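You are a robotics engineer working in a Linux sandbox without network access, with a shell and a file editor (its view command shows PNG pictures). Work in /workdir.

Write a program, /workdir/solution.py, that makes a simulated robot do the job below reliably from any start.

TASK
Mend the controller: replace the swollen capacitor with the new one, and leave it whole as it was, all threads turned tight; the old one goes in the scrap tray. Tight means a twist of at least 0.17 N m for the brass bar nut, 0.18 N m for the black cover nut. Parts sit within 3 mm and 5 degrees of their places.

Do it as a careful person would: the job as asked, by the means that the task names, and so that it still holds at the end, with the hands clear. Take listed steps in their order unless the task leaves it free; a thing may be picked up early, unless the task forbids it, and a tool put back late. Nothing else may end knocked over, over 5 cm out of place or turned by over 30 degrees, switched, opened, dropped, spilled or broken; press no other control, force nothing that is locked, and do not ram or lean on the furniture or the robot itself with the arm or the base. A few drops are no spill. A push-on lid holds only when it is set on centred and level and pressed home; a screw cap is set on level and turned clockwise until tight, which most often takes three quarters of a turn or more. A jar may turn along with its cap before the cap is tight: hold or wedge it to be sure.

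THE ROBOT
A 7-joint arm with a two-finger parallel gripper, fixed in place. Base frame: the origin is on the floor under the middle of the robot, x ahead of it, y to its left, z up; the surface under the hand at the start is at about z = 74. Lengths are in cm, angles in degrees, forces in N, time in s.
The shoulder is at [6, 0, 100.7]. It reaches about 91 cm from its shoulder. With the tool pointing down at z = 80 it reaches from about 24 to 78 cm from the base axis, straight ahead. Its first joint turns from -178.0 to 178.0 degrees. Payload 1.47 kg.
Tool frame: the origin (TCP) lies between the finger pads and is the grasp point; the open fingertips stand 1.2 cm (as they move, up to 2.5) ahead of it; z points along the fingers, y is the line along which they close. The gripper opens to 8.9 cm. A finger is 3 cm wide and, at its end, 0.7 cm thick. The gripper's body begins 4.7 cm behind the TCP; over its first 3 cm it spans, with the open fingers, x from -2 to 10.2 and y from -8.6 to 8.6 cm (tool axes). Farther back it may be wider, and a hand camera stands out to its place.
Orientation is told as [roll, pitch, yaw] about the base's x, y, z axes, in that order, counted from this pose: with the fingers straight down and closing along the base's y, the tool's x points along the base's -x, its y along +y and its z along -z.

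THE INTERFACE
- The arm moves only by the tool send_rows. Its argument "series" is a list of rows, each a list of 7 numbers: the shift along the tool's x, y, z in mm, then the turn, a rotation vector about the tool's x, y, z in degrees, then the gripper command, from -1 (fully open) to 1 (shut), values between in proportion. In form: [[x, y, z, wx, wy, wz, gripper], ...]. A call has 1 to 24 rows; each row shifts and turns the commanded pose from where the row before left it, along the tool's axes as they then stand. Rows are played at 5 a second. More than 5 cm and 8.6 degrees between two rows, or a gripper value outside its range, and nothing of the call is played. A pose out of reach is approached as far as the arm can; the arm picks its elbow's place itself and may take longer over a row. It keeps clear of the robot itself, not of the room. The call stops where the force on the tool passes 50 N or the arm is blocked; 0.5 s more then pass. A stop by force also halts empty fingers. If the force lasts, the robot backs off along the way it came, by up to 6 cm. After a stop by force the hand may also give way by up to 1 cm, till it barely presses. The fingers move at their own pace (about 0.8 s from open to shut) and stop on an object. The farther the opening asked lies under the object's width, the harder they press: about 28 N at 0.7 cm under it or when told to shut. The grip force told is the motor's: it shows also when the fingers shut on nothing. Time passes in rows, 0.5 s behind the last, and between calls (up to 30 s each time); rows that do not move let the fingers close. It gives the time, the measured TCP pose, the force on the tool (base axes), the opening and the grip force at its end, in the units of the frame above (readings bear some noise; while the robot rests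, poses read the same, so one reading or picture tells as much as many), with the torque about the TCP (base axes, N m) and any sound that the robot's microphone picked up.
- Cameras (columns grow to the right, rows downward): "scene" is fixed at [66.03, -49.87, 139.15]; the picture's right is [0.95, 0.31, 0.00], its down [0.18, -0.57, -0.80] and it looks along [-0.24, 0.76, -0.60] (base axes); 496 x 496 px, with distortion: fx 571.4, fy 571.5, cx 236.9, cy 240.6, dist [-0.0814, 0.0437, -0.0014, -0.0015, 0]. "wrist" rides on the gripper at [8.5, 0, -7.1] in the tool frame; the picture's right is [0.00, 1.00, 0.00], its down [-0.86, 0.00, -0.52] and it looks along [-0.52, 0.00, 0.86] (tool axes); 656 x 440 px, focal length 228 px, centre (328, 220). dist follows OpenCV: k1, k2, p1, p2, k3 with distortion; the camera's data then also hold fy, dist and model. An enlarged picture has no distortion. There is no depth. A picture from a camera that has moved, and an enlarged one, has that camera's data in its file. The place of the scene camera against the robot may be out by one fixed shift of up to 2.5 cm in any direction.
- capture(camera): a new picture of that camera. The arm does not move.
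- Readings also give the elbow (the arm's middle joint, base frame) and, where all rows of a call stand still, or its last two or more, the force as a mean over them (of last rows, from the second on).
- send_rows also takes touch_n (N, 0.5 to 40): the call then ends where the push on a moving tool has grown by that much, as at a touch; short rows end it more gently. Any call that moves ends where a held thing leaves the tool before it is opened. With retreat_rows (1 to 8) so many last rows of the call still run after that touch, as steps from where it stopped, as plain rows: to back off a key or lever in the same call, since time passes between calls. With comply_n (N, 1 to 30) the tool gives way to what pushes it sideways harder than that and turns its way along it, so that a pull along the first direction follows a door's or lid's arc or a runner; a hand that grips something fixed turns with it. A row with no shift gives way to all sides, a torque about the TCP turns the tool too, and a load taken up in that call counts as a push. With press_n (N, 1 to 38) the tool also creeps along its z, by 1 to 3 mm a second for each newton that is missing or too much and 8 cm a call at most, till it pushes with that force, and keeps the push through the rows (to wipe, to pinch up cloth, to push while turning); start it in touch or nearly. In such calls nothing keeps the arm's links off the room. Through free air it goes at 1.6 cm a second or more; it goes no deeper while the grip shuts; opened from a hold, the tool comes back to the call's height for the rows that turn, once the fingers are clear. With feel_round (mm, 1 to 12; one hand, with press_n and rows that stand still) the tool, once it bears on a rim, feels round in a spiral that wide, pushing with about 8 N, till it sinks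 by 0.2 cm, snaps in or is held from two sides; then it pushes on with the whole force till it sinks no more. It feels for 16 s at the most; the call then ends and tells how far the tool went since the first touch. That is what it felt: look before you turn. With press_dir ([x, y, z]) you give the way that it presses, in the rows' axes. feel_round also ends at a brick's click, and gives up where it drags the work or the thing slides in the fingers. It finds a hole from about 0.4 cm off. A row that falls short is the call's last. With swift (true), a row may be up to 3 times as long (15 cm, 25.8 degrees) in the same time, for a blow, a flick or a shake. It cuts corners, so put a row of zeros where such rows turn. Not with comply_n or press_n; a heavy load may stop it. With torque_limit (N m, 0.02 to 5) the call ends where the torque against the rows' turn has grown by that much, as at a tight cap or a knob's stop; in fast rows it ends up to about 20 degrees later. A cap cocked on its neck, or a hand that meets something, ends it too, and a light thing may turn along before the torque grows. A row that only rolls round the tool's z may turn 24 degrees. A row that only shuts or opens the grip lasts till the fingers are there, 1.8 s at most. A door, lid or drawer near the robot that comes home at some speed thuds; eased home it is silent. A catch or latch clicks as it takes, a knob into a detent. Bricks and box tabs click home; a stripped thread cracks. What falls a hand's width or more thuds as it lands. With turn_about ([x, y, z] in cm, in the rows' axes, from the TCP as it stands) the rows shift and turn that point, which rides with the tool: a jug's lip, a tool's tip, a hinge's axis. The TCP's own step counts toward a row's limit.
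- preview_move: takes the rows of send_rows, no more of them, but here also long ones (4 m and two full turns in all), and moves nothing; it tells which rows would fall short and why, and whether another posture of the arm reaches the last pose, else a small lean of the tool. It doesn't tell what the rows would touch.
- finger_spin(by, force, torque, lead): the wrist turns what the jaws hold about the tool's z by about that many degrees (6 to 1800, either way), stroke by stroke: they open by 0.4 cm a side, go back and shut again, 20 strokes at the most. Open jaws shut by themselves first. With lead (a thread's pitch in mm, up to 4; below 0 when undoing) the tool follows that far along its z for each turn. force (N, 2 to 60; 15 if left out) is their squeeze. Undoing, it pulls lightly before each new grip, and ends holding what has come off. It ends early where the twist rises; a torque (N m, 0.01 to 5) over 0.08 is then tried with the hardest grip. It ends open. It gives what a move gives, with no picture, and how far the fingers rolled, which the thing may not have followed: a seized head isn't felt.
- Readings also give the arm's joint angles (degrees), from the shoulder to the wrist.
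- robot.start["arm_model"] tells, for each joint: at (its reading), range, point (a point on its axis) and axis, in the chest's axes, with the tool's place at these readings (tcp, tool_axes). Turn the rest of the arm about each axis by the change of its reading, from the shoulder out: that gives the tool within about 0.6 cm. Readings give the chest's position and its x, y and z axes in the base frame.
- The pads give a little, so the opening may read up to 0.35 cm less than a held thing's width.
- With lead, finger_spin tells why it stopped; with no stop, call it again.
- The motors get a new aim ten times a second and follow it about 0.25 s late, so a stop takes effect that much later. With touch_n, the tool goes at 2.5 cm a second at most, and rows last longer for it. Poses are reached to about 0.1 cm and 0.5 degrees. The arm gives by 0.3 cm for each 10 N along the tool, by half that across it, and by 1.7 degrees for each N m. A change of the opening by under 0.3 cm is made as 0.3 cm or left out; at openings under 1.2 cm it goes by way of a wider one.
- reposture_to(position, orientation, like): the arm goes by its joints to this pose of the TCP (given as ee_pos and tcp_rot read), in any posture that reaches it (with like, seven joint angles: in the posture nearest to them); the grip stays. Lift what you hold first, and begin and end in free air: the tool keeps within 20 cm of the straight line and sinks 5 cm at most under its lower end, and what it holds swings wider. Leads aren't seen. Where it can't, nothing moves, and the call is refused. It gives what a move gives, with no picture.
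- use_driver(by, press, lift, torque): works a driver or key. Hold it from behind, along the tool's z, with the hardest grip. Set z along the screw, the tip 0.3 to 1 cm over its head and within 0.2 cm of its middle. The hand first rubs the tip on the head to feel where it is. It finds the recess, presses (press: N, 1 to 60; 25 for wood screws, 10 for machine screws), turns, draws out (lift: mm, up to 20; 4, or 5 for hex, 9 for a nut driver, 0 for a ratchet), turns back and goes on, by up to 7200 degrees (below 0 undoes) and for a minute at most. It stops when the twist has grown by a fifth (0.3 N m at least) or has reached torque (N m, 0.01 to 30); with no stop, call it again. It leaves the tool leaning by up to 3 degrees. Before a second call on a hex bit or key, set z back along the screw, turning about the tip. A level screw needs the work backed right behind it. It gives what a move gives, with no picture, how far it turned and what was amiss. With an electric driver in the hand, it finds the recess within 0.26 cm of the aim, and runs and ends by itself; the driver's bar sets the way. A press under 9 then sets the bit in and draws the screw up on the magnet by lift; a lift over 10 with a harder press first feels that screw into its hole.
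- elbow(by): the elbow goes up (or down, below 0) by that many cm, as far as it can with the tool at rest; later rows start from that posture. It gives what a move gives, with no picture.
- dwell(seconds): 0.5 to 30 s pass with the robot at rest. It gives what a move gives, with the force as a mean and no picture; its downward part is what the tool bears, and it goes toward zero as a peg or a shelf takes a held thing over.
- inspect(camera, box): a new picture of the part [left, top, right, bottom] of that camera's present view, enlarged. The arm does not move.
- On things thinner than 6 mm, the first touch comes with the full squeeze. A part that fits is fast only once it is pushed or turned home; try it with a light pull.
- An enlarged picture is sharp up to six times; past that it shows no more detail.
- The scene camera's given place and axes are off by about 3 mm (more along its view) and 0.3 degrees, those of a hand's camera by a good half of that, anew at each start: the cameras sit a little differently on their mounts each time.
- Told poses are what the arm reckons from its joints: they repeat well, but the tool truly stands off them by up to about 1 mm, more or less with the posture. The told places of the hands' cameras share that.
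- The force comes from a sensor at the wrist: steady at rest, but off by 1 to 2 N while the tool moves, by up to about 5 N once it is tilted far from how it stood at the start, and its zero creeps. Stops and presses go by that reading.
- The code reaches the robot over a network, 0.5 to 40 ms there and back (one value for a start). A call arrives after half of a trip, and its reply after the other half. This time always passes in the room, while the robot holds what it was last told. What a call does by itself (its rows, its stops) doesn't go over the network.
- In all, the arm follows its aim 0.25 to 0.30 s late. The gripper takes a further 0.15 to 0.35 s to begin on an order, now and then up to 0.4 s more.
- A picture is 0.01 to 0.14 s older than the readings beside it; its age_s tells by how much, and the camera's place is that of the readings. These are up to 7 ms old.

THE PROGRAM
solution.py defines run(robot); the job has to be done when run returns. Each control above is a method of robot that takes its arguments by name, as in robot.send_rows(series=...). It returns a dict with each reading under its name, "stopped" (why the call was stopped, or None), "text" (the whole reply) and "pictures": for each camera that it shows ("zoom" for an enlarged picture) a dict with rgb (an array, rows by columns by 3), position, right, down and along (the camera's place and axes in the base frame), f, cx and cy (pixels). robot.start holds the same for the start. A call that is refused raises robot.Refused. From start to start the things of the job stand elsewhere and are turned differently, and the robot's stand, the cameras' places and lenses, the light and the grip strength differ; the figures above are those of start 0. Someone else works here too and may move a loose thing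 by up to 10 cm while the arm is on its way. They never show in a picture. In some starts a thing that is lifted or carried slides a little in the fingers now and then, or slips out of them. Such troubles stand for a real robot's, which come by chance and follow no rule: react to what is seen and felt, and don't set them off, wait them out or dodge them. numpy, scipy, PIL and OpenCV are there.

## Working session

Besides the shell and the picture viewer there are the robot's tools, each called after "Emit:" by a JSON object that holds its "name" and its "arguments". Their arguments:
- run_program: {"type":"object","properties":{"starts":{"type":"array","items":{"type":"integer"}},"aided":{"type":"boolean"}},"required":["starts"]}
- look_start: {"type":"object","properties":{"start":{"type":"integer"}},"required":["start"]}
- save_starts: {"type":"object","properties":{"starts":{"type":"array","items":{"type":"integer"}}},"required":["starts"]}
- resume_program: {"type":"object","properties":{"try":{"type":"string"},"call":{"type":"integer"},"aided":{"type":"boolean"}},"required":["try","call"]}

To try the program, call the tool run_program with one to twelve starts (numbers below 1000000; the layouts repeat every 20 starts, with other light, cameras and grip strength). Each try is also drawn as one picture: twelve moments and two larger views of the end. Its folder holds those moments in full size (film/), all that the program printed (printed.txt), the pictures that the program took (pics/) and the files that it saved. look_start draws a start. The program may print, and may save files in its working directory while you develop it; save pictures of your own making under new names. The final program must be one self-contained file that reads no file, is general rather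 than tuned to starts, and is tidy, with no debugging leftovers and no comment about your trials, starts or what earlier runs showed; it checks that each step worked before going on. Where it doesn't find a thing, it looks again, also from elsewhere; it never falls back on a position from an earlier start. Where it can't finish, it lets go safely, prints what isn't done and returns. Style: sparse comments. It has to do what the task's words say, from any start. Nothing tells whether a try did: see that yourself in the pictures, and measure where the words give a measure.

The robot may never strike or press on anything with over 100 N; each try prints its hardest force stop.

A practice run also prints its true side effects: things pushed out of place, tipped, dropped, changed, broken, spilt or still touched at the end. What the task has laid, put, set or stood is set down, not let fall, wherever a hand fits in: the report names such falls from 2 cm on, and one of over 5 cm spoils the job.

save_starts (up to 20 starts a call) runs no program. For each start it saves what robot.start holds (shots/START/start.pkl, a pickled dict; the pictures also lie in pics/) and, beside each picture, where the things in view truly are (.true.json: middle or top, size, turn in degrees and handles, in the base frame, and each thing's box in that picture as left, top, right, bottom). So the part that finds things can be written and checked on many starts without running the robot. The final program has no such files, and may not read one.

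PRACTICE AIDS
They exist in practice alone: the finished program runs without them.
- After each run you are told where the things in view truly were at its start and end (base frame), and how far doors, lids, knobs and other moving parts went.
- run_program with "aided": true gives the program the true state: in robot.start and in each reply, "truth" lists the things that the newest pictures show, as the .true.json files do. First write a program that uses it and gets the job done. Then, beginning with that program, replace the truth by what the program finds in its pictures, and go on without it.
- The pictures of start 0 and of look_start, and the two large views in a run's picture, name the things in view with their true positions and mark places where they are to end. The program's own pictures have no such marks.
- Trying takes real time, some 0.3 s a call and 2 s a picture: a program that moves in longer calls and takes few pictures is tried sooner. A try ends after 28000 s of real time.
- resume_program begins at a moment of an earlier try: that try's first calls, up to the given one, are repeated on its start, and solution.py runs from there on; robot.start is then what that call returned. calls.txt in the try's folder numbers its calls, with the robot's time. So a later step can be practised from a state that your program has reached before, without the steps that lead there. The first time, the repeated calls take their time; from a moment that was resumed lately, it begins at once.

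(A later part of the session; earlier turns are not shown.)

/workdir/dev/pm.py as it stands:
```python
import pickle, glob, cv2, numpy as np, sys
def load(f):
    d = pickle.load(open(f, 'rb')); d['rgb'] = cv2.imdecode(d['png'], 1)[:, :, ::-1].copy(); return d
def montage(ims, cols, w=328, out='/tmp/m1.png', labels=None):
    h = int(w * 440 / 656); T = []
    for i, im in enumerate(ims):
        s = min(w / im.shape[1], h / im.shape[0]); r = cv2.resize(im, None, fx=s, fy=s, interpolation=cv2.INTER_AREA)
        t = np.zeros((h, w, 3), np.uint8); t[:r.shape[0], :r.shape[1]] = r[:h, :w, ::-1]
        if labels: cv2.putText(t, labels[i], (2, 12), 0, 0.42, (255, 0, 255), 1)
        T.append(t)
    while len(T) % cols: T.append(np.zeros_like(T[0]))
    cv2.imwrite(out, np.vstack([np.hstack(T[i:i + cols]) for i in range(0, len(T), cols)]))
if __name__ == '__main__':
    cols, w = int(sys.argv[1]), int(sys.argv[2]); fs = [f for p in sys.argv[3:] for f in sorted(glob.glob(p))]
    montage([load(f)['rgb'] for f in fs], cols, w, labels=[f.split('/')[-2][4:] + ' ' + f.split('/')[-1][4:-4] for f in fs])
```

```bash
cd /workdir && cat dev/e_view.py dev/f_hand.py
```

```text
class View:
    """A picture with its camera, and the bodies that are known to stand in its way."""

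    def __init__(self, picture, correction=(0, 0, 0), screens=()):
        self.lens = np.array([[picture['f'], 0, picture['cx'] - 0.5],
                              [0, picture.get('fy', picture['f']), picture['cy'] - 0.5], [0, 0, 1]])
        self.rgb = np.ascontiguousarray(picture['rgb'], np.uint8)
        if picture.get('dist') is not None:
            self.rgb = cv2.undistort(self.rgb, self.lens, np.asarray(picture['dist'], float))
        self.eye = np.add(picture['position'], correction)
        self.axes = np.array([picture['right'], picture['down'], picture['along']])
        self.size, self.screens = np.array(self.rgb.shape[1::-1]), screens
        self.tone = np.sqrt(self.rgb.astype(np.float32) + 4)

    def project(self, points):
        pixels = (points - self.eye) @ (self.lens @ self.axes).T
        return pixels[..., :2] / np.maximum(pixels[..., 2:], 1e-3)

    def pixel_size(self, point):
        return max((point - self.eye) @ self.axes[2], 1) / self.lens[0, 0]

    def lookup(self, image, points, *layers):
        pixels = np.rint(self.project(points)).astype(int)
        return image[(pixels[..., 1].clip(0, image.shape[0] - 1), pixels[..., 0].clip(0, image.shape[1] - 1), *layers)]

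    def frames(self, points):
        pixels = self.project(points)
        return np.all((pixels > 3) & (pixels < self.size - 4), axis=1)

    def shows(self, points, *bodies):
        return self.frames(points) & np.isinf(first_hit([*bodies, *self.screens], points, self.eye))

    @cached_property
    def colours(self):
        """One mask for each of the named colours."""
        hsv = cv2.cvtColor(cv2.blur(self.rgb.astype(np.float32) / 255, (3, 3)), cv2.COLOR_RGB2HSV)
        return np.dstack([((hsv[..., 0] - hue[0]) % 360 <= hue[1] - hue[0])
                          & (cv2.inRange(hsv, (0, saturation[0], value[0]), (361, saturation[1], value[1])) > 0)
                          for hue, saturation, value in COLOURS.values()])

    @cached_property
    def distances(self):
        """For eight directions, each pixel's distance from the nearest edge that runs that way."""
        tone = cv2.GaussianBlur(self.tone, (0, 0), 0.9)
        slopes = np.stack([cv2.Sobel(tone, -1, 1, 0), cv2.Sobel(tone, -1, 0, 1)])
        dx, dy = np.take_along_axis(slopes, np.hypot(*slopes).argmax(2)[None, ..., None], 3)[..., 0]
        edges = cv2.Canny(np.int16(100 * dx), np.int16(100 * dy), 110, 200, L2gradient=True) > 0
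        angles = np.degrees(np.arctan2(dy, dx))
        return np.dstack([cv2.distanceTransform(np.uint8(~edges | (abs(wrap(angles - angle, 180)) > 20)), cv2.DIST_L2, 3)
                          for angle in np.arange(8) * 22.5])

    def outline(self, solids, place):
        """The visible edge samples of a body, and the directions across them."""
        edges = np.concatenate([solid.edges for solid in solids if solid.drawn]) @ place[:3, :3].T
        edges[:, 0] += place[:3, 3]
        edges = edges[np.einsum('nij,nj->ni', edges[:, 2:], self.eye - edges[:, 0]).prod(1) <= 0]
        edges = edges[self.shows(edges[:, 0], (solids, place))]
        return edges[:, 0], unit(np.cross(edges[:, 1], self.eye - edges[:, 0]))

    def coloured(self, colour, points):
        return self.lookup(self.colours, points, list(COLOURS).index(colour))

    def patches(self, colour, radius, height, relief):
        """The spots on the relief over which a patch of that colour and size stands out, the clearest first."""
        line = steps(95, 0.5)
        ground = lattice(line, line)
        ground[:, 2] = relief.depths(ground)
        points = ground + height * UP
        mask = (self.frames(points) & self.coloured(colour, points)).reshape(len(line), -1).astype(np.float32)
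        contrast = ndimage.gaussian_filter(mask, radius) - ndimage.gaussian_filter(mask, 3 * radius)
        peaks = np.flatnonzero((contrast == ndimage.maximum_filter(contrast, 7)) & (contrast > 0.08))
        peaks = peaks[self.shows(points[peaks])]
        return ground[peaks[np.argsort(-contrast.flat[peaks])]]

    def colour_match(self, solids, place, shifts):
        """For each shift, the share of the body's visible surface that has its due colour."""
        shares = []
        for solid in solids:
            points = apply(place, solid.skin[::3])
            points = points[self.shows(points, (solids, place))] if solid.colour else ()
            if len(points):
                shares.append(self.coloured(solid.colour, points + shifts[:, None]).mean(1))
        return np.mean(shares, axis=0) if shares else np.zeros(len(shifts))

    def edge_match(self, solids, place, shifts, tolerance):
        points, across = self.outline(solids, place)
        if len(points) < 30:
            return np.zeros(len(shifts))
        normals = self.project(points + 0.01 * across) - self.project(points)
        layers = np.rint(np.degrees(np.arctan2(normals[:, 1], normals[:, 0])) / 22.5).astype(int) % 8
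        distances = self.lookup(self.distances, points + shifts[:, None], layers)
        return np.exp(-0.5 * (distances / np.hypot(0.8, tolerance / self.pixel_size(place[:3, 3]))) ** 2).mean(1)

    def edges_across(self, points, across, reach):
        """Offsets and strengths of the picture's edges along short lines across the samples."""
        pixel = self.pixel_size(points.mean(0))
        step = max(reach / 14, 0.6 * pixel)
        offsets = step * np.arange(-16, 17)
        along = unit(np.cross(across, self.eye - points))
        tone = cv2.GaussianBlur(self.tone, (0, 0), max(0.6, 0.5 * step / pixel))
        lines = points[:, None] + offsets[:, None] * across[:, None]
        profile = sum(cv2.remap(tone, self.project(lines + 1.5 * k * step * along[:, None]).astype(np.float32), None,
                                cv2.INTER_LINEAR, borderMode=cv2.BORDER_REPLICATE) for k in (-1, 0, 1)) / 3
        slope = np.linalg.norm(profile[:, 2:] - profile[:, :-2], axis=2)
        before, here, after = slope[:, :-2], slope[:, 1:-1], slope[:, 2:]
        peak = (here > before) & (here >= after)
        fine = 0.5 * (after - before) / np.maximum(2 * here - before - after, 1e-6)
        return offsets[2:-2] + step * fine * peak, peak * here ** 2 / (here ** 2 + 0.6), pixel


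def refine(solids, place, views, spread, frame=None, reach=0.5):
    """Fits a body's edges to the pictures. Spread tells how far it may shift and turn in the frame's axes."""
    frame = pose(place[:3, 3]) if frame is None else frame
    relative, state = inverse(frame) @ place, np.zeros(6)
    stiffness, support = np.diag(1 / np.square(spread)), 0.0
    for width in np.geomspace(reach / 2, 0.025, 7):
        slopes, offsets, strengths, widths = [], [], [], []
        for view in views:
            points, across = view.outline(solids, place)
            if len(points) < 12:
                continue
            offset, strength, pixel = view.edges_across(points, across, 3 * width)
            arms, across = apply(inverse(frame), points) - state[:3], across @ frame[:3, :3]
            slopes.append(np.c_[across, np.radians(np.cross(arms, across))])
            offsets.append(offset)
            strengths.append(strength)
            widths.append(np.full(len(points), np.hypot(width, 0.6 * pixel)))
        if not slopes:
            return place, 0.0
        slopes, offsets, strengths, widths = map(np.concatenate, (slopes, offsets, strengths, widths))
        offsets += (slopes @ state)[:, None]
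        for _ in range(5):
            votes = strengths * np.exp(-0.5 * ((offsets - (slopes @ state)[:, None]) / widths[:, None]) ** 2)
            weights = votes.max(1) / (3 * widths) ** 2
            targets = (votes ** 2 * offsets).sum(1) / ((votes ** 2).sum(1) + 1e-30)
            state = np.linalg.solve(slopes.T * weights @ slopes + stiffness, slopes.T @ (weights * targets))
        place, support = frame @ pose(state[:3], rotvec=state[3:]) @ relative, votes.max(1).mean()
    return place, support


def search(solids, guesses, views, radius, step, heights=(0,)):
    """Slides each guess about and returns (match, place) for its best spot, the best first."""
    shifts, found = lattice(steps(radius, step), steps(radius, step), heights), []
    for guess in guesses:
        colour = np.mean([view.colour_match(solids, guess, shifts) for view in views], axis=0)
        likely = np.argsort(-colour)[:min(1500, np.sum(colour >= 0.7 * colour.max()))]
        match = np.sqrt(colour[likely]) * (colour.max() > 0.2 and np.mean(
            [view.edge_match(solids, guess, shifts[likely], 0.6 * step) for view in views], axis=0))
        found.append((match.max(), shifted(guess, shifts[likely[match.argmax()]])))
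    return sorted(found, key=lambda entry: -entry[0])


class Hand(Arm):
    """Moves about the kit and carries its parts. The hold is the load's pose in the tool's frame."""

    def __init__(self, robot, kit):
        super().__init__(robot)
        self.kit, self.load, self.hold, self.held_width = kit, None, None, 0.0

    def play(self, rows, **options):
        played, part = super().play(rows, **options), self.load
        if part and ('left the tool' in self.text or self.width < self.held_width - 0.6):
            self.release('astray')
            part.place = self.kit.relief(part).settle(part.points, part.place)
            raise Trouble(f'the {part.name} slipped out')
        return played

    def glide(self, goal, force=10):
        if not self.feel(goal, force, step=1.0):
            raise Trouble('the hand met something')

    def travel(self, goal, opening=FULL_OPENING):
        """Goes to the goal, or as near above it as is clear, passing just over the things on the way."""
        opening = 0.0 if self.load else opening
        points = np.vstack([hand_points(self.width),
                            apply(self.hold, self.load.points) if self.load else hand_points(opening)])
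        relief = self.kit.relief(self.load, margin=1)
        floors = [relief.settle(points, tool)[2, 3] + CLEARANCE for tool in (self.tool, *self.path(goal, 1.0))]
        end = max(floors[-1], goal[2, 3])
        cruise = max(*floors, end, min(self.tool[2, 3], BOARD_HEIGHT + 17))
        if self.tool[2, 3] < max(floors) - 0.3:
            self.glide(at_height(self.tool, max(floors)))
        if not self.go(at_height(goal, cruise)):
            raise Trouble('the arm was stopped on its way')
        if opening != self.opening:
            self.grip(opening)
        if end < cruise - 0.3:
            self.glide(at_height(goal, end))

    def strains(self, tools, part, opening):
        """How awkward each pose is, by crowding, reach, the last joint's stop, lean and the turn to get there."""
        relief, points = self.kit.relief(part), hand_points(opening)
        return np.array([relief.depths(apply(tool, points)).clip(0, 1).sum()
                         + 200 * max(0, forearm_span(tool) - LONGEST_SPAN) + max(0, abs(wrist_at(tool)) - 145) ** 2
                         + tilt_of(tool @ TOOL_DOWN) + abs(self.turn_to(tool)) / 200 for tool in tools])

    def best_grasp(self, part, targets):
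        grasps = [part.foot @ pose(yaw=yaw) @ grasp for yaw in part.yaws for grasp in part.grasps]
        holds = [inverse(grasp) @ part.place for grasp in grasps]
        opening = part.width(holds[0]) + 1.6
        there = self.strains([target @ inverse(hold) for hold in holds for target in targets], part, opening)
        return grasps[np.argmin(self.strains(grasps, part, opening) + there.reshape(len(holds), -1).min(1))]

    def best_target(self, targets):
        tools = [target @ inverse(self.hold) for target in targets]
        return targets[self.strains(tools, self.load, self.width + 1.6).argmin()]

    def take(self, part, grasp):
        hold = inverse(grasp) @ part.place
        width = part.width(hold)
        if distance(grasp, within_reach(grasp)) > 0.25:
            raise Trouble(f'the {part.name} is out of reach')
        self.travel(grasp, width + 1.1)
        self.glide(grasp, 6)
        self.grip(0)
        if not 0.7 * width < self.width < width + 0.4:
            self.grip(width + 1.1)
            raise Trouble(f'the fingers missed the {part.name}')
        self.load, self.hold, self.held_width = part, hold, self.width

    def lower(self, target):
        """Brings the load straight down on the target and tells whether it came to bear."""
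        goal = target @ inverse(self.hold)
        self.go(at_height(goal, self.tool[2, 3]))
        return not (self.feel(shifted(goal, 0.6 * UP), 5, step=0.25) and self.feel(shifted(goal, -0.8 * UP), 3))

    def release(self, state):
        part, self.load = self.load, None
        part.state = state
        part.put(self.tool @ self.hold)
        self.grip(self.held_width + 1)

    def regrip(self, goal):
        self.opening = self.held_width + 0.7
        self.play([self.row(), *self.roll_rows(-self.turn_to(goal))])
        if distance(self.tool, goal) > 0.08:
            self.go(goal, touch_n=6)
        self.grip(0)

    def tug(self):
        """Tells whether the load comes away under a light pull."""
        start = self.tool
        self.feel(shifted(start, 0.9 * UP), 4, step=0.1)
        if self.tool[2, 3] > start[2, 3] + 0.7:
            return True
        self.go(start)
        return False
```

```bash
cd /workdir && cat dev/g_eye.py dev/h_job.py
```

```text
class Eye:
    """Finds the parts in the pictures."""

    def __init__(self, robot, hand, kit):
        self.robot, self.hand, self.kit = robot, hand, kit
        self.camera, self.camera_tool = View(robot.capture(camera='wrist')['pictures']['wrist']), hand.tool
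        self.mount_error = np.zeros(3)

    def look(self, part=None, around=None, margin=1.5):
        """A picture from the wrist, enlarged around some points, in which other things may hide the part."""
        hand, size = self.hand, self.camera.size
        hand.rest()
        if around is None:
            picture = self.robot.capture(camera='wrist')['pictures']['wrist']
        else:
            points = (around[:, None] + lattice((-margin, margin), (-margin, margin))).reshape(-1, 3)
            pixels = self.camera.project(apply(self.camera_tool @ inverse(hand.tool), points)).clip(0, size)
            half = size / 2 * max(1 / 6, *np.ptp(pixels, axis=0) / size)
            centre = np.clip((pixels.min(0) + pixels.max(0)) / 2, half, size - half)
            box = [int(round(value)) for value in (*centre - half, *centre + half)]
            picture = self.robot.inspect(camera='wrist', box=box)['pictures']['zoom']
        screens = [*self.kit.bodies(part, hand.load), (finger_solids(hand.width), hand.tool)]
        if hand.load not in (None, part):
            screens.append((hand.load.solids, hand.tool @ hand.hold))
        return View(picture, hand.tool[:3, :3] @ self.mount_error, screens)

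    def view_of(self, part, height, beyond=0.0, side=0, margin=1.5):
        points = apply(part.place, part.points)
        over = pointing_down((*part.place[:2, 3], points[:, 2].max() + height), self.kit.heading(part) + side)
        self.hand.travel(over @ pose((-beyond, 0, 0)))
        return self.look(part, points, margin)

    def calibrate(self):
        """Finds how the camera sits on its mount from the outline of the fingers against the cover."""
        hand = self.hand
        hand.travel(self.kit.cover.place @ pointing_down((-6, 0, 17.5), 0), 4.5)
        view = self.look(around=apply(hand.tool, lattice((-2, 2), (-3, 3), (-1, 2.5))), margin=0.5)
        view.screens = ()
        seen, support = refine(finger_solids(hand.width), hand.tool, [view], [0.3] * 3 + [0.01] * 3, hand.tool, 0.6)
        if support < 0.25:
            raise Trouble('the fingers did not show against the cover')
        self.mount_error = self.mount_error + (inverse(seen) @ hand.tool)[:3, 3]

    def locate(self, part):
        if part.state == 'seated' and part is not self.kit.controller:
            self.locate(self.kit.controller)
        if part.state == 'astray' or not self.spot(part):
            self.seek(part, part.place)
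            if not self.spot(part):
                raise Trouble(f'the {part.name} is no longer where it was seen')

    def spot(self, part):
        """Looks for the part where it should be and notes its exact place."""
        views = [self.view_of(part, 4 + 0.55 * part.size, beyond=6 if self.hand.load else 0)]
        guesses = [turned(part.place, yaw * UP) for yaw in (0, -3, 3, -6, 6)]
        _, place = search(part.solids, guesses, views, 1.5, part.fine_step)[0]
        place, _ = refine(part.solids, place, views, [1, 1, 0.001, 0.001, 0.001, 3], reach=0.3)
        return self.accept(part, [place], views)

    def accept(self, part, places, views):
        match, place = search(part.solids, places, views, 0, part.fine_step)[0]
        if match > GOOD_MATCH:
            self.kit.note(part, place)
        return match > GOOD_MATCH

    def seek(self, part, near):
        """Searches the bench for the part, from over a likely place and then from farther to both sides."""
        last = part.place
        for swing in 0, 25, -25, 50, -50:
            station = pose(SHOULDER, swing) @ shifted(at_height(near, OUTLOOK_HEIGHT), -SHOULDER)
            self.hand.travel(pointing_down(station[:3, 3], bearing(station) - 90))
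            for guess in self.candidates(part, self.look(part))[:3]:
                if self.examine(part, guess):
                    return
                part.place = last
        raise Trouble(f'the {part.name} was not found')

    def candidates(self, part, view):
        """Places where the picture may show the part, the likeliest first."""
        mark = [solid for solid in part.solids if solid.colour][-1]
        centre, radius = mark.corners.mean(0), np.sqrt(np.ptp(mark.corners[:, :2], axis=0).prod()) / 2
        spots = view.patches(mark.colour, radius, apply(part.stance(0), centre)[2], self.kit.relief(part))
        found = []
        for spot in spots[:8]:
            guesses = [shifted(guess, (spot - apply(guess, centre)) * (1, 1, 0))
                       for attitude in part.attitudes[:2] for guess in part.all_round(spot, attitude)]
            found.append(search(part.solids, guesses, [view], 2.5, part.coarse_step)[0])
        return [place for match, place in sorted(found, key=lambda entry: -entry[0]) if match > 0.2]

    def examine(self, part, guess):
        """Looks at a spot from three sides and fits the part there at any height and in any attitude."""
        part.place, height = guess, 6 + part.size
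        sides = [(3 - 0.7 * height, 0), (6, 0), (3 - 0.7 * height, 180)]
        views = [self.view_of(part, height, beyond, side, margin=3) for beyond, side in sides]
        views = [view for view in views if view.shows(apply(guess, part.points)).mean() > 0.3] or views
        spot, step = np.array([*guess[:2, 3], BOARD_HEIGHT]), part.coarse_step
        heights = np.arange(-1, self.kit.relief(part, margin=3).depths(spot) + 1, step)
        rough = [place for attitude in part.attitudes
                 for _, place in search(part.solids, part.all_round(spot, attitude), views, 2, step, heights)[:2]]
        places = [refine(part.solids, place, views, [1, 1, 1, 15, 15, 15], reach=2 * step)[0] for place in rough]
        return self.accept(part, places, views)

    def check_hold(self):
        """Measures how the load has slid and tilted in the fingers."""
        hand, part = self.hand, self.hand.load
        views = [self.look(part, apply(hand.tool @ hand.hold, part.points), 0.7)]
        pads, spread = hand.tool @ pose((0, 0, 1.8)), [0.1 if part.stroke else 0.2, 0.03, 0.4, 0.3, 3, 0.5]
        fits = [refine(part.solids, hand.tool @ shifted(hand.hold, slide * UP), views, spread, pads, 0.4)
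                for slide in (0, 0.4, 0.8)]
        place, support = max(fits, key=lambda fit: fit[1])
        if support > GOOD_MATCH:
            hand.hold = inverse(hand.tool) @ place

    def stud_seat(self, nut):
        """The nut's seat, centred on the stud's tip as seen from straight above."""
        kit, seat = self.kit, self.kit.seat(nut)
        self.hand.travel(seat @ pointing_down((8.5, 0, 6), 0))
        view = self.look(kit.chassis, seat[None, :3, 3])
        place, support = refine([drum(0.29, (-0.3, -0.3))], seat, [view], [0.3] * 2 + [0.001] * 4, reach=0.2)
        return place if support > GOOD_MATCH else seat


class Job:
    """The steps of the repair. Each of them can start again from whatever a failed try has left."""

    def __init__(self, robot):
        self.robot, self.kit = robot, Kit()
        self.hand = Hand(robot, self.kit)
        self.eye = Eye(robot, self.hand, self.kit)
        self.overviews = []

    def steps(self):
        kit = self.kit
        in_the_way = [kit.cover_nut, kit.cover, kit.bar_nut, kit.bar]
        return [('finding the things', self.survey),
                *[(f'taking off the {part.name}', partial(self.put_aside, part)) for part in in_the_way],
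                (f'scrapping the {kit.old.name}', self.scrap),
                *[(f'fitting the {part.name}', partial(self.fit, part)) for part in (kit.new, *in_the_way[::-1])]]

    def attempt(self, name, step):
        for _ in range(5):
            try:
                step()
                return True
            except (Trouble, self.robot.Refused) as trouble:
                print(f'While {name}: {trouble}.')
                self.empty_hand()
        return False

    def empty_hand(self):
        hand = self.hand
        with suppress(Trouble, self.robot.Refused):
            if hand.load and hand.load.state == 'held':
                self.set_down(self.parking_places(hand.load), 0.8)
                hand.release('astray')
        with suppress(Trouble, self.robot.Refused):
            if hand.load:
                hand.feel(at_height(hand.tool, BOARD_HEIGHT), 4, step=0.3)
                hand.release('seated' if hand.load.state == 'seated' else 'astray')

    def withdraw(self):
        with suppress(Trouble, self.robot.Refused):
            self.hand.glide(at_height(self.hand.tool, OUTLOOK_HEIGHT))

    def survey(self):
        hand, eye, kit = self.hand, self.eye, self.kit
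        hand.go(at_height(hand.tool, max(hand.tool[2, 3], OUTLOOK_HEIGHT + 6)))
        hand.untwist(bearing(hand.tool) - 180)
        for part in kit.parts:
            part.place = None
        hints = eye.candidates(kit.cover, View(self.robot.capture(camera='scene')['pictures']['scene']))
        eye.seek(kit.cover, hints[0] if hints else pose(SHOULDER + (45, 0, 0)))
        kit.leaflet.place = kit.chassis.place
        eye.calibrate()
        self.overviews = []
        for x in -24, 12:
            hand.travel(at_height(kit.chassis.place @ pointing_down((x, -8, 0), 0), OUTLOOK_HEIGHT))
            self.overviews.append(eye.look())
        outlook = hand.tool
        eye.seek(kit.tray, outlook)
        eye.seek(kit.new, outlook)
        kit.cradle.place = kit.new.place

    def parking_places(self, part):
        """Bare spots of the board for the part, the handiest first, each with the turns that it may have there."""
        relief, ranked = self.kit.relief(part, margin=1.5), []
        for offset in lattice(steps(24, 2), steps(24, 2)):
            foot = self.kit.chassis.place @ shifted(part.parking, offset)
            floor = apply(foot, part.points * (0.9, 0.9, 0))
            bare = np.any([view.frames(floor) & view.coloured('blue', floor) for view in self.overviews], axis=0)
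            ranked.append((np.linalg.norm(offset) + 100 * (relief.depths(floor).max() > 0.2) - 40 * bare.mean(), foot))
        return [part.lying(foot) for _, foot in sorted(ranked, key=lambda entry: entry[0])[:4]]

    def pick(self, part, targets):
        if part.stroke and part.state == 'seated':
            self.undo(part)
        else:
            self.hand.take(part, self.hand.best_grasp(part, targets))
        part.state = 'held'

    def set_down(self, places, tolerance):
        """Tries one place after the other until the load comes to bear at its due height."""
        hand = self.hand
        for targets in places:
            target = hand.best_target(targets)
            hand.travel(target @ inverse(hand.hold))
            self.eye.check_hold()
            if hand.lower(target):
                self.eye.check_hold()
                if abs((hand.tool @ hand.hold)[2, 3] - target[2, 3]) < tolerance:
                    return
        raise Trouble(f'the {hand.load.name} did not go down to its place')

    def carry(self, part, places, state):
        self.pick(part, places[0])
        self.set_down(places, 0.4 if state == 'seated' else 0.8)
        self.hand.release(state)

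    def put_aside(self, part):
        self.eye.locate(part)
        self.set_upright(part)
        self.carry(part, self.parking_places(part), 'parked')
        self.check_parked(part)

    def check_parked(self, part):
        self.eye.locate(part)
        if part.attitude:
            part.state = 'astray'
            raise Trouble(f'the {part.name} has tipped over')

    def scrap(self):
        old, tray = self.kit.old, self.kit.tray

        def places():
            return [[tray.place @ pose((0, y, 0.4), yaw) @ old.stance(old.attitude) for yaw in (-90, 90)]
                    for y in (0, 0.5, -0.5)]

        self.eye.locate(old)
        self.pick(old, places()[0])
        self.eye.locate(tray)
        self.set_down(places(), 0.8)
        self.hand.release('parked')
        self.eye.locate(old)
        if np.any(abs(apply(inverse(tray.place), old.place[:3, 3]) - (0, 0, 2.7)) > (4, 3, 1)):
            raise Trouble(f'the {old.name} is not in the tray')

    def fit(self, part):
        eye, kit = self.eye, self.kit
        if part.state != 'parked':
            self.put_aside(part)
        eye.locate(kit.controller)
        seat = eye.stud_seat(part) if part.stroke else kit.seat(part)
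        self.check_parked(part)
        if part.stroke:
            self.screw_on(part, seat)
            eye.locate(kit.controller)
            seat = kit.seat(part)
        else:
            self.carry(part, [[seat @ pose(nudge, yaw) for yaw in part.yaws] for nudge in NUDGES], 'seated')
        part.place = seat
        if not eye.spot(part) or distance(part.place, seat) > 0.35:
            part.state = 'seated' if part.stroke else 'astray'
            raise Trouble(f'the {part.name} does not sit in its place')

    def stroke_start(self, nut, place, sense):
        """The grasp from which a stroke begins; the sense is 1 for tightening and -1 for undoing."""
        grasp = place @ inverse(nut.stance(0)) @ nut.grasps[0]
        return pointing_down(grasp[:3, 3], yaw_of(self.kit.chassis.place) - 90 + sense * nut.stroke / 2)

    def undo(self, nut):
        hand, start = self.hand, self.stroke_start(nut, nut.place, -1)
        hand.take(nut, start)
        for turn in range(nut.stroke, MOST_THREAD_TURN, nut.stroke):
            hand.roll(-nut.stroke, THREAD_LEAD)
            if not nut.stroke < turn < LEAST_THREAD_TURN and hand.tug():
                return
            hand.regrip(shifted(start, min(THREAD_LEAD * turn / 360, THREAD_LENGTH) * UP))
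        raise Trouble(f'the {nut.name} does not come off')

    def screw_on(self, nut, seat):
        hand, mouth = self.hand, shifted(seat, THREAD_LENGTH * UP)
        start, idle = self.stroke_start(nut, mouth, 1), hand.twist
        self.pick(nut, [turned(mouth, yaw * UP) for yaw in nut.yaws])
        twists = []
        for turn in range(self.start_thread(nut, mouth, start), MOST_THREAD_TURN, nut.stroke):
            hand.regrip(shifted(start, -min(THREAD_LEAD * turn / 360, THREAD_LENGTH) * UP))
            early = turn < LEAST_THREAD_TURN
            for piece in [nut.stroke] if early else [12] * (nut.stroke // 12):
                hand.roll(piece, THREAD_LEAD)
                twists.append(hand.twist - idle)
                if early and twists[-1] > TIGHT:
                    raise Trouble(f'the {nut.name} binds before it is down')
                if twists[-1] > 1.6 * TIGHT or sum(twist > TIGHT for twist in twists[-6:]) >= 3:
                    hand.release('seated')
                    return
        raise Trouble(f'the {nut.name} does not get tight')

    def start_thread(self, nut, mouth, start):
        """Sets the nut on the stud and turns it under a light push until it withstands a pull. Returns the turn."""
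        hand, strokes = self.hand, 400 // nut.stroke + 1
        for nudge in NUDGES:
            self.set_down([[pose(apply(mouth, nudge), yaw_of(start @ hand.hold))]], 1.0)
            for stroke in range(strokes):
                if stroke:
                    hand.regrip(shifted(start, mouth[:3, :3] @ nudge))
                hand.roll(nut.stroke, press_n=4)
            if not hand.tug():
                nut.state = 'seated'
                return strokes * nut.stroke
        raise Trouble(f'the {nut.name} does not catch its thread')

    def set_upright(self, part):
        for _ in range(6):
            if not part.attitude:
                return
            part.state = 'astray'
            if part.stroke:
                self.turn_nut_over(part)
            elif self.kit.relief(part, margin=1).depths(apply(part.foot, part.points * (1, 1, 0))).max() > 0.3:
                self.carry(part, self.parking_places(part), 'astray')
            elif part is self.kit.bar:
                self.push_bar_over(part)
            else:
                self.roll_capacitor(part)
            self.eye.locate(part)
        raise Trouble(f'the {part.name} does not come upright')

    def tip(self, part, grasp, foot, attitude):
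        self.hand.take(part, grasp)
        part.state = 'held'
        self.set_down([[foot @ part.stance(attitude)]], 0.8)
        self.hand.release('astray')

    def turn_nut_over(self, nut):
        """Gives the nut a quarter turn on top of the cover, where the leaning hand has room."""
        stage, attitude = self.kit.cover.place @ pose((3.5, -4.3, 9)), nut.attitude
        foot = pose(nut.foot[:3, 3], yaw_of(stage if attitude == 180 else nut.foot))
        if distance(foot, stage) > 2 or abs(wrap(yaw_of(foot) - yaw_of(stage))) > 20:
            self.carry(nut, [nut.lying(stage) if attitude == 180 else [stage @ nut.stance(90)]], 'astray')
            return
        # The head is held where the corners of the fingers clear the ground at both leans.
        head, leans = (0, 0, 0.25), np.radians([60, -30])
        heights = [apply(nut.stance(angle), head)[2] for angle in (attitude, attitude - 90)]
        downward = np.c_[-np.sin(leans), np.cos(leans)]
        x, z = np.linalg.solve(downward, abs(downward) @ (1.5, 2.5) + 0.1 - heights)
        nut.place = foot @ nut.stance(attitude)
        grasp = pointing_down(apply(nut.place, head), yaw_of(foot)) @ tipped(60) @ pose((-x, 0, -z))
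        self.tip(nut, grasp, stage, attitude - 90)

    def push_bar_over(self, bar):
        """Sweeps the open fingers across the bar, one on each side of its knob."""
        hand = self.hand
        starts = [bar.foot @ pointing_down((3.2, 0, 3.7), yaw) for yaw in (0, 180)]
        start = starts[hand.strains(starts, bar, 5).argmin()]
        hand.travel(start, 5)
        hand.glide(start, 6)
        hand.feel(shifted(start, -4.5 * bar.foot[:3, 0]), 8, step=0.3)

    def roll_capacitor(self, capacitor):
        roll = 30 * np.sign(capacitor.attitude)
        grasps = [capacitor.foot @ capacitor_grasp(roll / 2, yaw) for yaw in (90, -90)]
        grasp = grasps[self.hand.strains(grasps, capacitor, 6).argmin()]
        self.tip(capacitor, grasp, capacitor.foot, capacitor.attitude - roll)


def run(robot):
    job = Job(robot)
    remaining = job.steps()
    while remaining and job.attempt(*remaining[0]):
        remaining.pop(0)
    job.withdraw()
    print(f'Not done: {", ".join(name for name, _ in remaining)}.' if remaining else 'The controller is mended.')
```

```bash
cd /workdir && cat dev/z_dev.py dev/x_drop.py dev/lg.sh dev/rv.py dev/mk.sh dev/ed.py; cat /tmp/t3.py
```

```text
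# ---- development harness ----
import pickle, time, traceback
NAMES = {'cover': 'controller cover', 'chassis': 'controller chassis', 'cover nut': 'black cover nut', 'bar nut': 'brass bar nut',
         'clamp bar': 'red clamp bar', 'swollen capacitor': 'swollen capacitor', 'new capacitor': 'new capacitor', 'scrap tray': 'scrap tray'}
CENTRE = {'cover': (0, 0, 5.6), 'chassis': (0, 0, 5.2), 'scrap tray': (0, 0, 1.7), 'new capacitor': (0, .6, 0), 'swollen capacitor': (0, .6, 0)}
np.set_printoptions(precision=2, suppress=True, linewidth=200)
FAULTS = globals().get('FAULTS', [])


class Spy:
    def __init__(s, robot):
        s.r = robot; s.start = robot.start; s.Refused = robot.Refused; s.T = {}; s.n = 0; s.calls = 0; s.t = 0; s.job = None
        s.f = open('log.txt', 'w'); s.note(robot.start); s.hook = None; s.last = robot.start

    def note(s, rep):
        s.t = rep.get('time_s', s.t)
        for t in rep.get('truth', []):
            if 'centre' in t: s.T[t['name']] = t

    def log(s, *a):
        print(f'{s.t:6.0f} c{s.calls} p{s.n}', *a, file=s.f, flush=True)

    def __getattr__(s, name):
        def call(**kw):
            if s.hook and name == 'send_rows':
                rep = s.hook(kw)
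                if rep: return rep
            rep = getattr(s.r, name)(**kw); s.calls += 1; s.note(rep)
            if 'ee_pos' in rep: s.last = rep
            if name in ('capture', 'inspect'):
                pic = dict(list(rep['pictures'].values())[0] if name == 'capture' else rep['pictures']['zoom'])
                pic['png'] = cv2.imencode('.png', pic.pop('rgb')[:, :, ::-1])[1]; s.n += 1
                j = s.job
                if j: pic.update(tool=j.hand.tool, width=j.hand.width, mount=j.eye.mount_error, load=j.hand.load and j.hand.load.name, hold=j.hand.hold,
                                 parts={p.name: (p.place, p.state) for p in j.kit.parts})
                pickle.dump(dict(pic, known=dict(s.T), truth=rep.get('truth'), calls=s.calls), open(f'{s.n:03d}.pkl', 'wb'))
            elif rep.get('stopped') and 'as much as was asked' not in str(rep['stopped']): s.log('STOP', rep['stopped'], rep['force'])
            if 'heard' in rep.get('text', ''): s.log('SOUND', [l for l in rep['text'].split('\n') if 'heard' in l])
            return rep
        return call

    def error(s, part, place):
        t = s.T.get(NAMES.get(part.name)); k = s.job.kit.chassis.place
        k = np.eye(4) if k is None else k
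        c = apply(place, CENTRE.get(part.name, (0, 0, 0)))
        out = f'at {apply(inverse(k), c)} yaw {wrap(yaw_of(place) - yaw_of(k)):.1f} tilt {tilt_of(place):.0f}'
        if t: out += f' | err {(c - t["centre"]) @ k[:3, :3]} dyaw {wrap(yaw_of(place) - t["yaw"], 90):.1f} ttilt {t["tilt"]}'
        return out


def trace(cls, name, text):
    inner = getattr(cls, name)
    def wrapped(self, *a, **k):
        t = time.process_time(); r = inner(self, *a, **k)
        SPY.log(name, text(self, r, *a), f'[{time.process_time() - t:.0f}s]' if time.process_time() - t > 3 else '')
        return r
    setattr(cls, name, wrapped)


def kit_tool(h, tool):
    k = h.kit.chassis.place
    return f'{apply(inverse(k), tool[:3, 3])} yaw {wrap(yaw_of(tool) - yaw_of(k)):.0f} tilt {tilt_of(tool @ TOOL_DOWN):.0f}'

_refine = refine
SUPPORTS = []
def refine(*a, **k):
    r = _refine(*a, **k); SUPPORTS.append(r[1]); return r

trace(Eye, 'accept', lambda s, r, part, places, views: f'{part.name} {r} {np.array([m for m, _ in search(part.solids, places, views, 0, part.fine_step)])} att {part.attitude} {SPY.error(part, part.place)}')
trace(Eye, 'candidates', lambda s, r, part, view: f'{part.name} {[p[:3, 3].round(1).tolist() for p in r]}')
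trace(Eye, 'examine', lambda s, r, part, guess: f'{part.name} {r}')
trace(Eye, 'calibrate', lambda s, r: f'{s.mount_error} {SUPPORTS[-1]:.2f}')
trace(Eye, 'check_hold', lambda s, r: f'{s.hand.load.name} {max(SUPPORTS[-3:]):.2f} hold {s.hand.hold[:3, 3]} {SPY.error(s.hand.load, s.hand.tool @ s.hand.hold)}')
trace(Eye, 'stud_seat', lambda s, r, nut: f'{SUPPORTS[-1]:.2f} moved {(inverse(s.kit.seat(nut)) @ r)[:3, 3]}')
trace(Hand, 'take', lambda s, r, part, g: f'{part.name} w {s.width} {kit_tool(s, g)} off {(inverse(g) @ s.tool)[:3, 3]}')
trace(Hand, 'lower', lambda s, r, target: f'{r} {(inverse(target) @ s.tool @ s.hold)[:3, 3]} F {SPY.last["force"]} {kit_tool(s, s.tool)}')
trace(Job, 'attempt', lambda s, r, name, step: f'=========== {name} {r}')
_roll, _tug = Hand.roll, Hand.tug
def roll(self, by, lead=0.0, **o):
    r = _roll(self, by, lead, **o); print(f'{by:.0f}:{self.twist:.2f}', end=' ', file=SPY.f); return r
def tug(self):
    r = _tug(self); print('TUG', r, end='\n' if r else ' ', file=SPY.f); return r
Hand.roll, Hand.tug = roll, tug
_init = Job.__init__
def init(self, robot):
    _init(self, robot); SPY.job = self
Job.__init__ = init
_tinit = Trouble.__init__
def tinit(self, *a):
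    _tinit(self, *a); SPY.log('TROUBLE', *a, '<', ' '.join(f.name for f in traceback.extract_stack()[-8:-1] if f.name != 'wrapped'))
Trouble.__init__ = tinit
_run = run


def run(robot):
    global SPY
    SPY = Spy(robot)
    if 'prepare' in globals(): prepare()
    _run(SPY)
    print('time', SPY.t, 'calls', SPY.calls, 'cpu', round(time.process_time()))


def prepare():
    rng = np.random.default_rng(int(SPY.start['pictures']['scene']['rgb'].sum()) + SEED)
    done = set()
    def hook(kw):
        h = SPY.job and SPY.job.hand
        if not h or not h.load or h.load.state != 'held': return
        names = [f.name for f in traceback.extract_stack()]
        key = (h.load.name, 'fit' in names)
        if key in done or 'travel' not in names or 'touch_n' in kw: return
        done.add(key)
        if rng.random() > CHANCE.get(h.load.name, 0): return
        rows = [list(r) for r in kw['series']]; k = rng.integers(len(rows))
        rows = rows[:k + 3]
        for r in rows[k:]: r[6] = 1 - 2 * (h.width + 1.5) / 8.9
        SPY.log('INJECT drop', key, k, len(kw['series']))
        SPY.r.send_rows(series=rows); SPY.r.dwell(seconds=1)
        rep = SPY.r.send_rows(series=[[0, 0, 0, 0, 0, 0, rows[-1][6]]]); SPY.calls += 3; SPY.note(rep)
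        return dict(rep, text='the held thing left the tool', stopped='left the tool')
    SPY.hook = hook


SEED = 0
CHANCE = {'cover nut': .5, 'bar nut': .5, 'clamp bar': .5, 'cover': .3, 'swollen capacitor': .5, 'new capacitor': .7}
#!/bin/bash
# lg.sh folder : compact log
sed -E 's/ +[0-9]+ c[0-9]+ p[0-9]+ STOP stopped in row [0-9]+: the force on the tool changed.*$//' $1/log.txt | sed -E 's/-?[0-9]+:-?0\.0[0-9] //g; s/TUG (False|True) ?//g; s/  +/ /g' | grep -v '^ *$'
# replay pictures of harness runs
import sys, pickle, glob, time; sys.path.insert(0,'/workdir/dev')
from pm import load, montage
exec(open('/workdir/dev/clean.py').read())
np.set_printoptions(precision=2,suppress=True,linewidth=200)
NAMES = {'cover': 'controller cover', 'chassis': 'controller chassis', 'cover nut': 'black cover nut', 'bar nut': 'brass bar nut','clamp bar': 'red clamp bar', 'swollen capacitor': 'swollen capacitor', 'new capacitor': 'new capacitor', 'scrap tray': 'scrap tray'}
def pic(run,st,n): return load(f'/workdir/runs/{run:03d}_start{st}/{n:03d}.pkl')
def kit_of(d):
    k=Kit()
    for p in k.parts:
        if p.name in d['parts']: p.place,p.state=d['parts'][p.name]
    return k
def part_of(k,name): return [p for p in k.parts if p.name==name][0]
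def view_of(d,k,part):
    load_=d['load'] and part_of(k,d['load'])
    sc=[*k.bodies(part,load_),(finger_solids(d['width']),d['tool'])]
    if load_ not in (None,part): sc.append((load_.solids,d['tool']@d['hold']))
    return View(d,d['tool'][:3,:3]@d['mount'],sc)
def draw(view,bodies,gamma=0.75):
    im=(255*(view.rgb/255.)**gamma).astype('u1')
    for (S,P),c in zip(bodies,[(0,255,0),(255,0,255),(0,255,255),(255,0,0)]*4):
        for u in view.project(view.outline(S,P)[0]): cv2.circle(im,(int(u[0]*16),int(u[1]*16)),14,c,-1,cv2.LINE_AA,4)
    return im
def show(items,cols=4,w=420):
    montage([(255*(pic(*i)['rgb']/255.)**.8).astype('u1') for i in items],cols,w,labels=[f'{i[1]} p{i[2]}' for i in items])
if __name__=='__main__':
    run=int(sys.argv[1]); show([(run,int(a.split(':')[0]),int(n)) for a in sys.argv[2:] for n in a.split(':')[1].split(',')])
#!/bin/bash
# mk.sh            -> clean program; mk.sh dev [extra] -> with harness
cd /workdir
cat dev/[a-h]_*.py > dev/clean.py
if [ "$1" = dev ]; then cat dev/clean.py dev/z_dev.py $2 > solution.py; elif [ "$1" = final ]; then cp dev/clean.py solution.py; fi
python -m py_compile dev/clean.py solution.py; wc -l dev/clean.py
def sub(name, *pairs):
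    p = f'/workdir/dev/{name}.py'; s = open(p).read()
    for a, b in zip(pairs[::2], pairs[1::2]):
        assert s.count(a) == 1, (name, s.count(a), a)
        s = s.replace(a, b)
    open(p, 'w').write(s)
exec(open('/workdir/dev/rv.py').read())
import re
def hsv(c): return cv2.cvtColor(np.float32(c).reshape(1,1,3)/255,cv2.COLOR_RGB2HSV)[0,0]
ims=[];L=[]
for run,st in [(23,0),(23,5)]+[(24,s) for s in (101,102,103,104,106,107,108,109,110,112,114,117)]:
    log=open(f'/workdir/runs/{run:03d}_start{st}/log.txt').read()
    n=int(re.search(r'p(\d+) calibrate',log).group(1))
    out=[]
    for m in (n-4,n-2,n,n+2):
        d=pic(run,st,m); k=kit_of(pic(run,st,n)); v=View(d)
        P=apply(k.cover.place,lattice(np.linspace(-9,9,10),np.linspace(2,7,5),[9])); P=P[v.frames(P)]
        out.append(np.median(v.lookup(v.rgb,P),0))
    ch=k.chassis.place
    lab=np.median(v.lookup(v.rgb,apply(ch,lattice(np.linspace(21,24,7),np.linspace(3.5,5.5,5),[4.7]))),0)
    board=np.median(v.lookup(v.rgb,apply(ch,lattice(np.linspace(0,14,7),np.linspace(-16,-11,5)))),0)
    g=out[-1].mean()/out[-1]
    print(st,*out,'label',hsv(lab),hsv(lab*g),'board',hsv(board),hsv(board*g))
    ims.append(v.rgb);L.append(str(st))
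montage(ims,5,336,labels=L)
```

```bash
cd /workdir && sed -i "s/^if __name__=='__main__':/if __name__=='__main__' and sys.argv[0].endswith('rv.py'):/" dev/rv.py && OMP_NUM_THREADS=1 python /tmp/t3.py
```

```text
0 [199.5 207.  206. ] [188. 195. 194.] [170.  175.5 173.5] [206. 213. 212.] label [204.     0.06   0.93] [230.01   0.04   0.93] board [215.09   0.37   0.56] [217.57   0.35   0.56]
5 [148.5 151.  144. ] [153. 155. 148.] [122.5 123.5 117.5] [162.  164.5 158. ] label [90.    0.01  0.65] [259.52   0.03   0.65] board [214.55   0.33   0.39] [218.4    0.35   0.4 ]
101 [168.5 180.  185. ] [181. 195. 199.] [151.5 162.5 166.5] [162.  174.5 178.5] label [207.5    0.12   0.81] [250.57   0.03   0.78] board [214.29   0.42   0.46] [217.02   0.36   0.44]
102 [251. 254. 251.] [233. 236. 229.] [183. 185. 180.] [255. 255. 255.] label [0. 0. 1.] [0. 0. 1.] board [214.29   0.33   0.67] [214.29   0.33   0.67]
103 [181.5 181.  174.5] [176.5 175.5 169. ] [154.5 155.5 149.5] [189.5 189.  181. ] label [20.    0.02  0.77] [251.81   0.04   0.78] board [215.38   0.34   0.45] [218.05   0.37   0.46]
104 [175.  183.  180.5] [158. 166. 164.] [150.5 158.  155. ] [174.5 182.5 180.5] label [195.     0.06   0.82] [240.87   0.03   0.82] board [212.61   0.37   0.48] [216.09   0.35   0.48]
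106 [193.5 182.5 174. ] [200. 189. 180.] [197.  187.  177.5] [185.  175.5 167. ] label [13.85  0.07  0.74] [242.97   0.03   0.73] board [219.31   0.27   0.43] [218.1    0.34   0.45]
107 [171. 168. 159.] [163. 160. 152.] [148.  145.  135.5] [165. 162. 153.] label [34.29  0.04  0.77] [235.5    0.04   0.78] board [211.88   0.3    0.41] [215.2    0.36   0.43]
108 [149.5 147.  139.5] [151. 149. 141.] [125.5 123.5 115.5] [155.5 153.  146. ] label [48.    0.03  0.64] [221.24   0.03   0.64] board [213.33   0.31   0.35] [215.81   0.35   0.36]
109 [187. 194. 189.] [181.5 188.5 184. ] [151.5 159.  155. ] [183. 191. 185.] label [180.     0.04   0.76] [240.84   0.03   0.76] board [211.43   0.36   0.45] [216.35   0.36   0.46]
110 [172.  173.5 160.5] [157. 159. 146.] [139.5 140.  128. ] [168.5 169.5 157. ] label [77.14  0.04  0.73] [233.32   0.04   0.74] board [210.     0.31   0.4 ] [216.5    0.36   0.42]
112 [163. 164. 156.] [158. 159. 151.] [153.5 156.  147. ] [165. 166. 158.] label [108.     0.03   0.74] [215.99   0.04   0.74] board [210.91   0.32   0.4 ] [215.23   0.35   0.41]
114 [176. 175. 170.] [195. 194. 189.] [160.  159.5 156. ] [193.5 192.  187. ] label [180.     0.01   0.75] [220.45   0.04   0.77] board [216.     0.33   0.48] [217.26   0.35   0.49]
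117 [188.  191.  188.5] [177. 179. 177.] [133. 136. 128.] [162.5 165.  162.5] label [205.71   0.04   0.68] [227.79   0.04   0.68] board [215.     0.35   0.4 ] [217.07   0.35   0.41]
```

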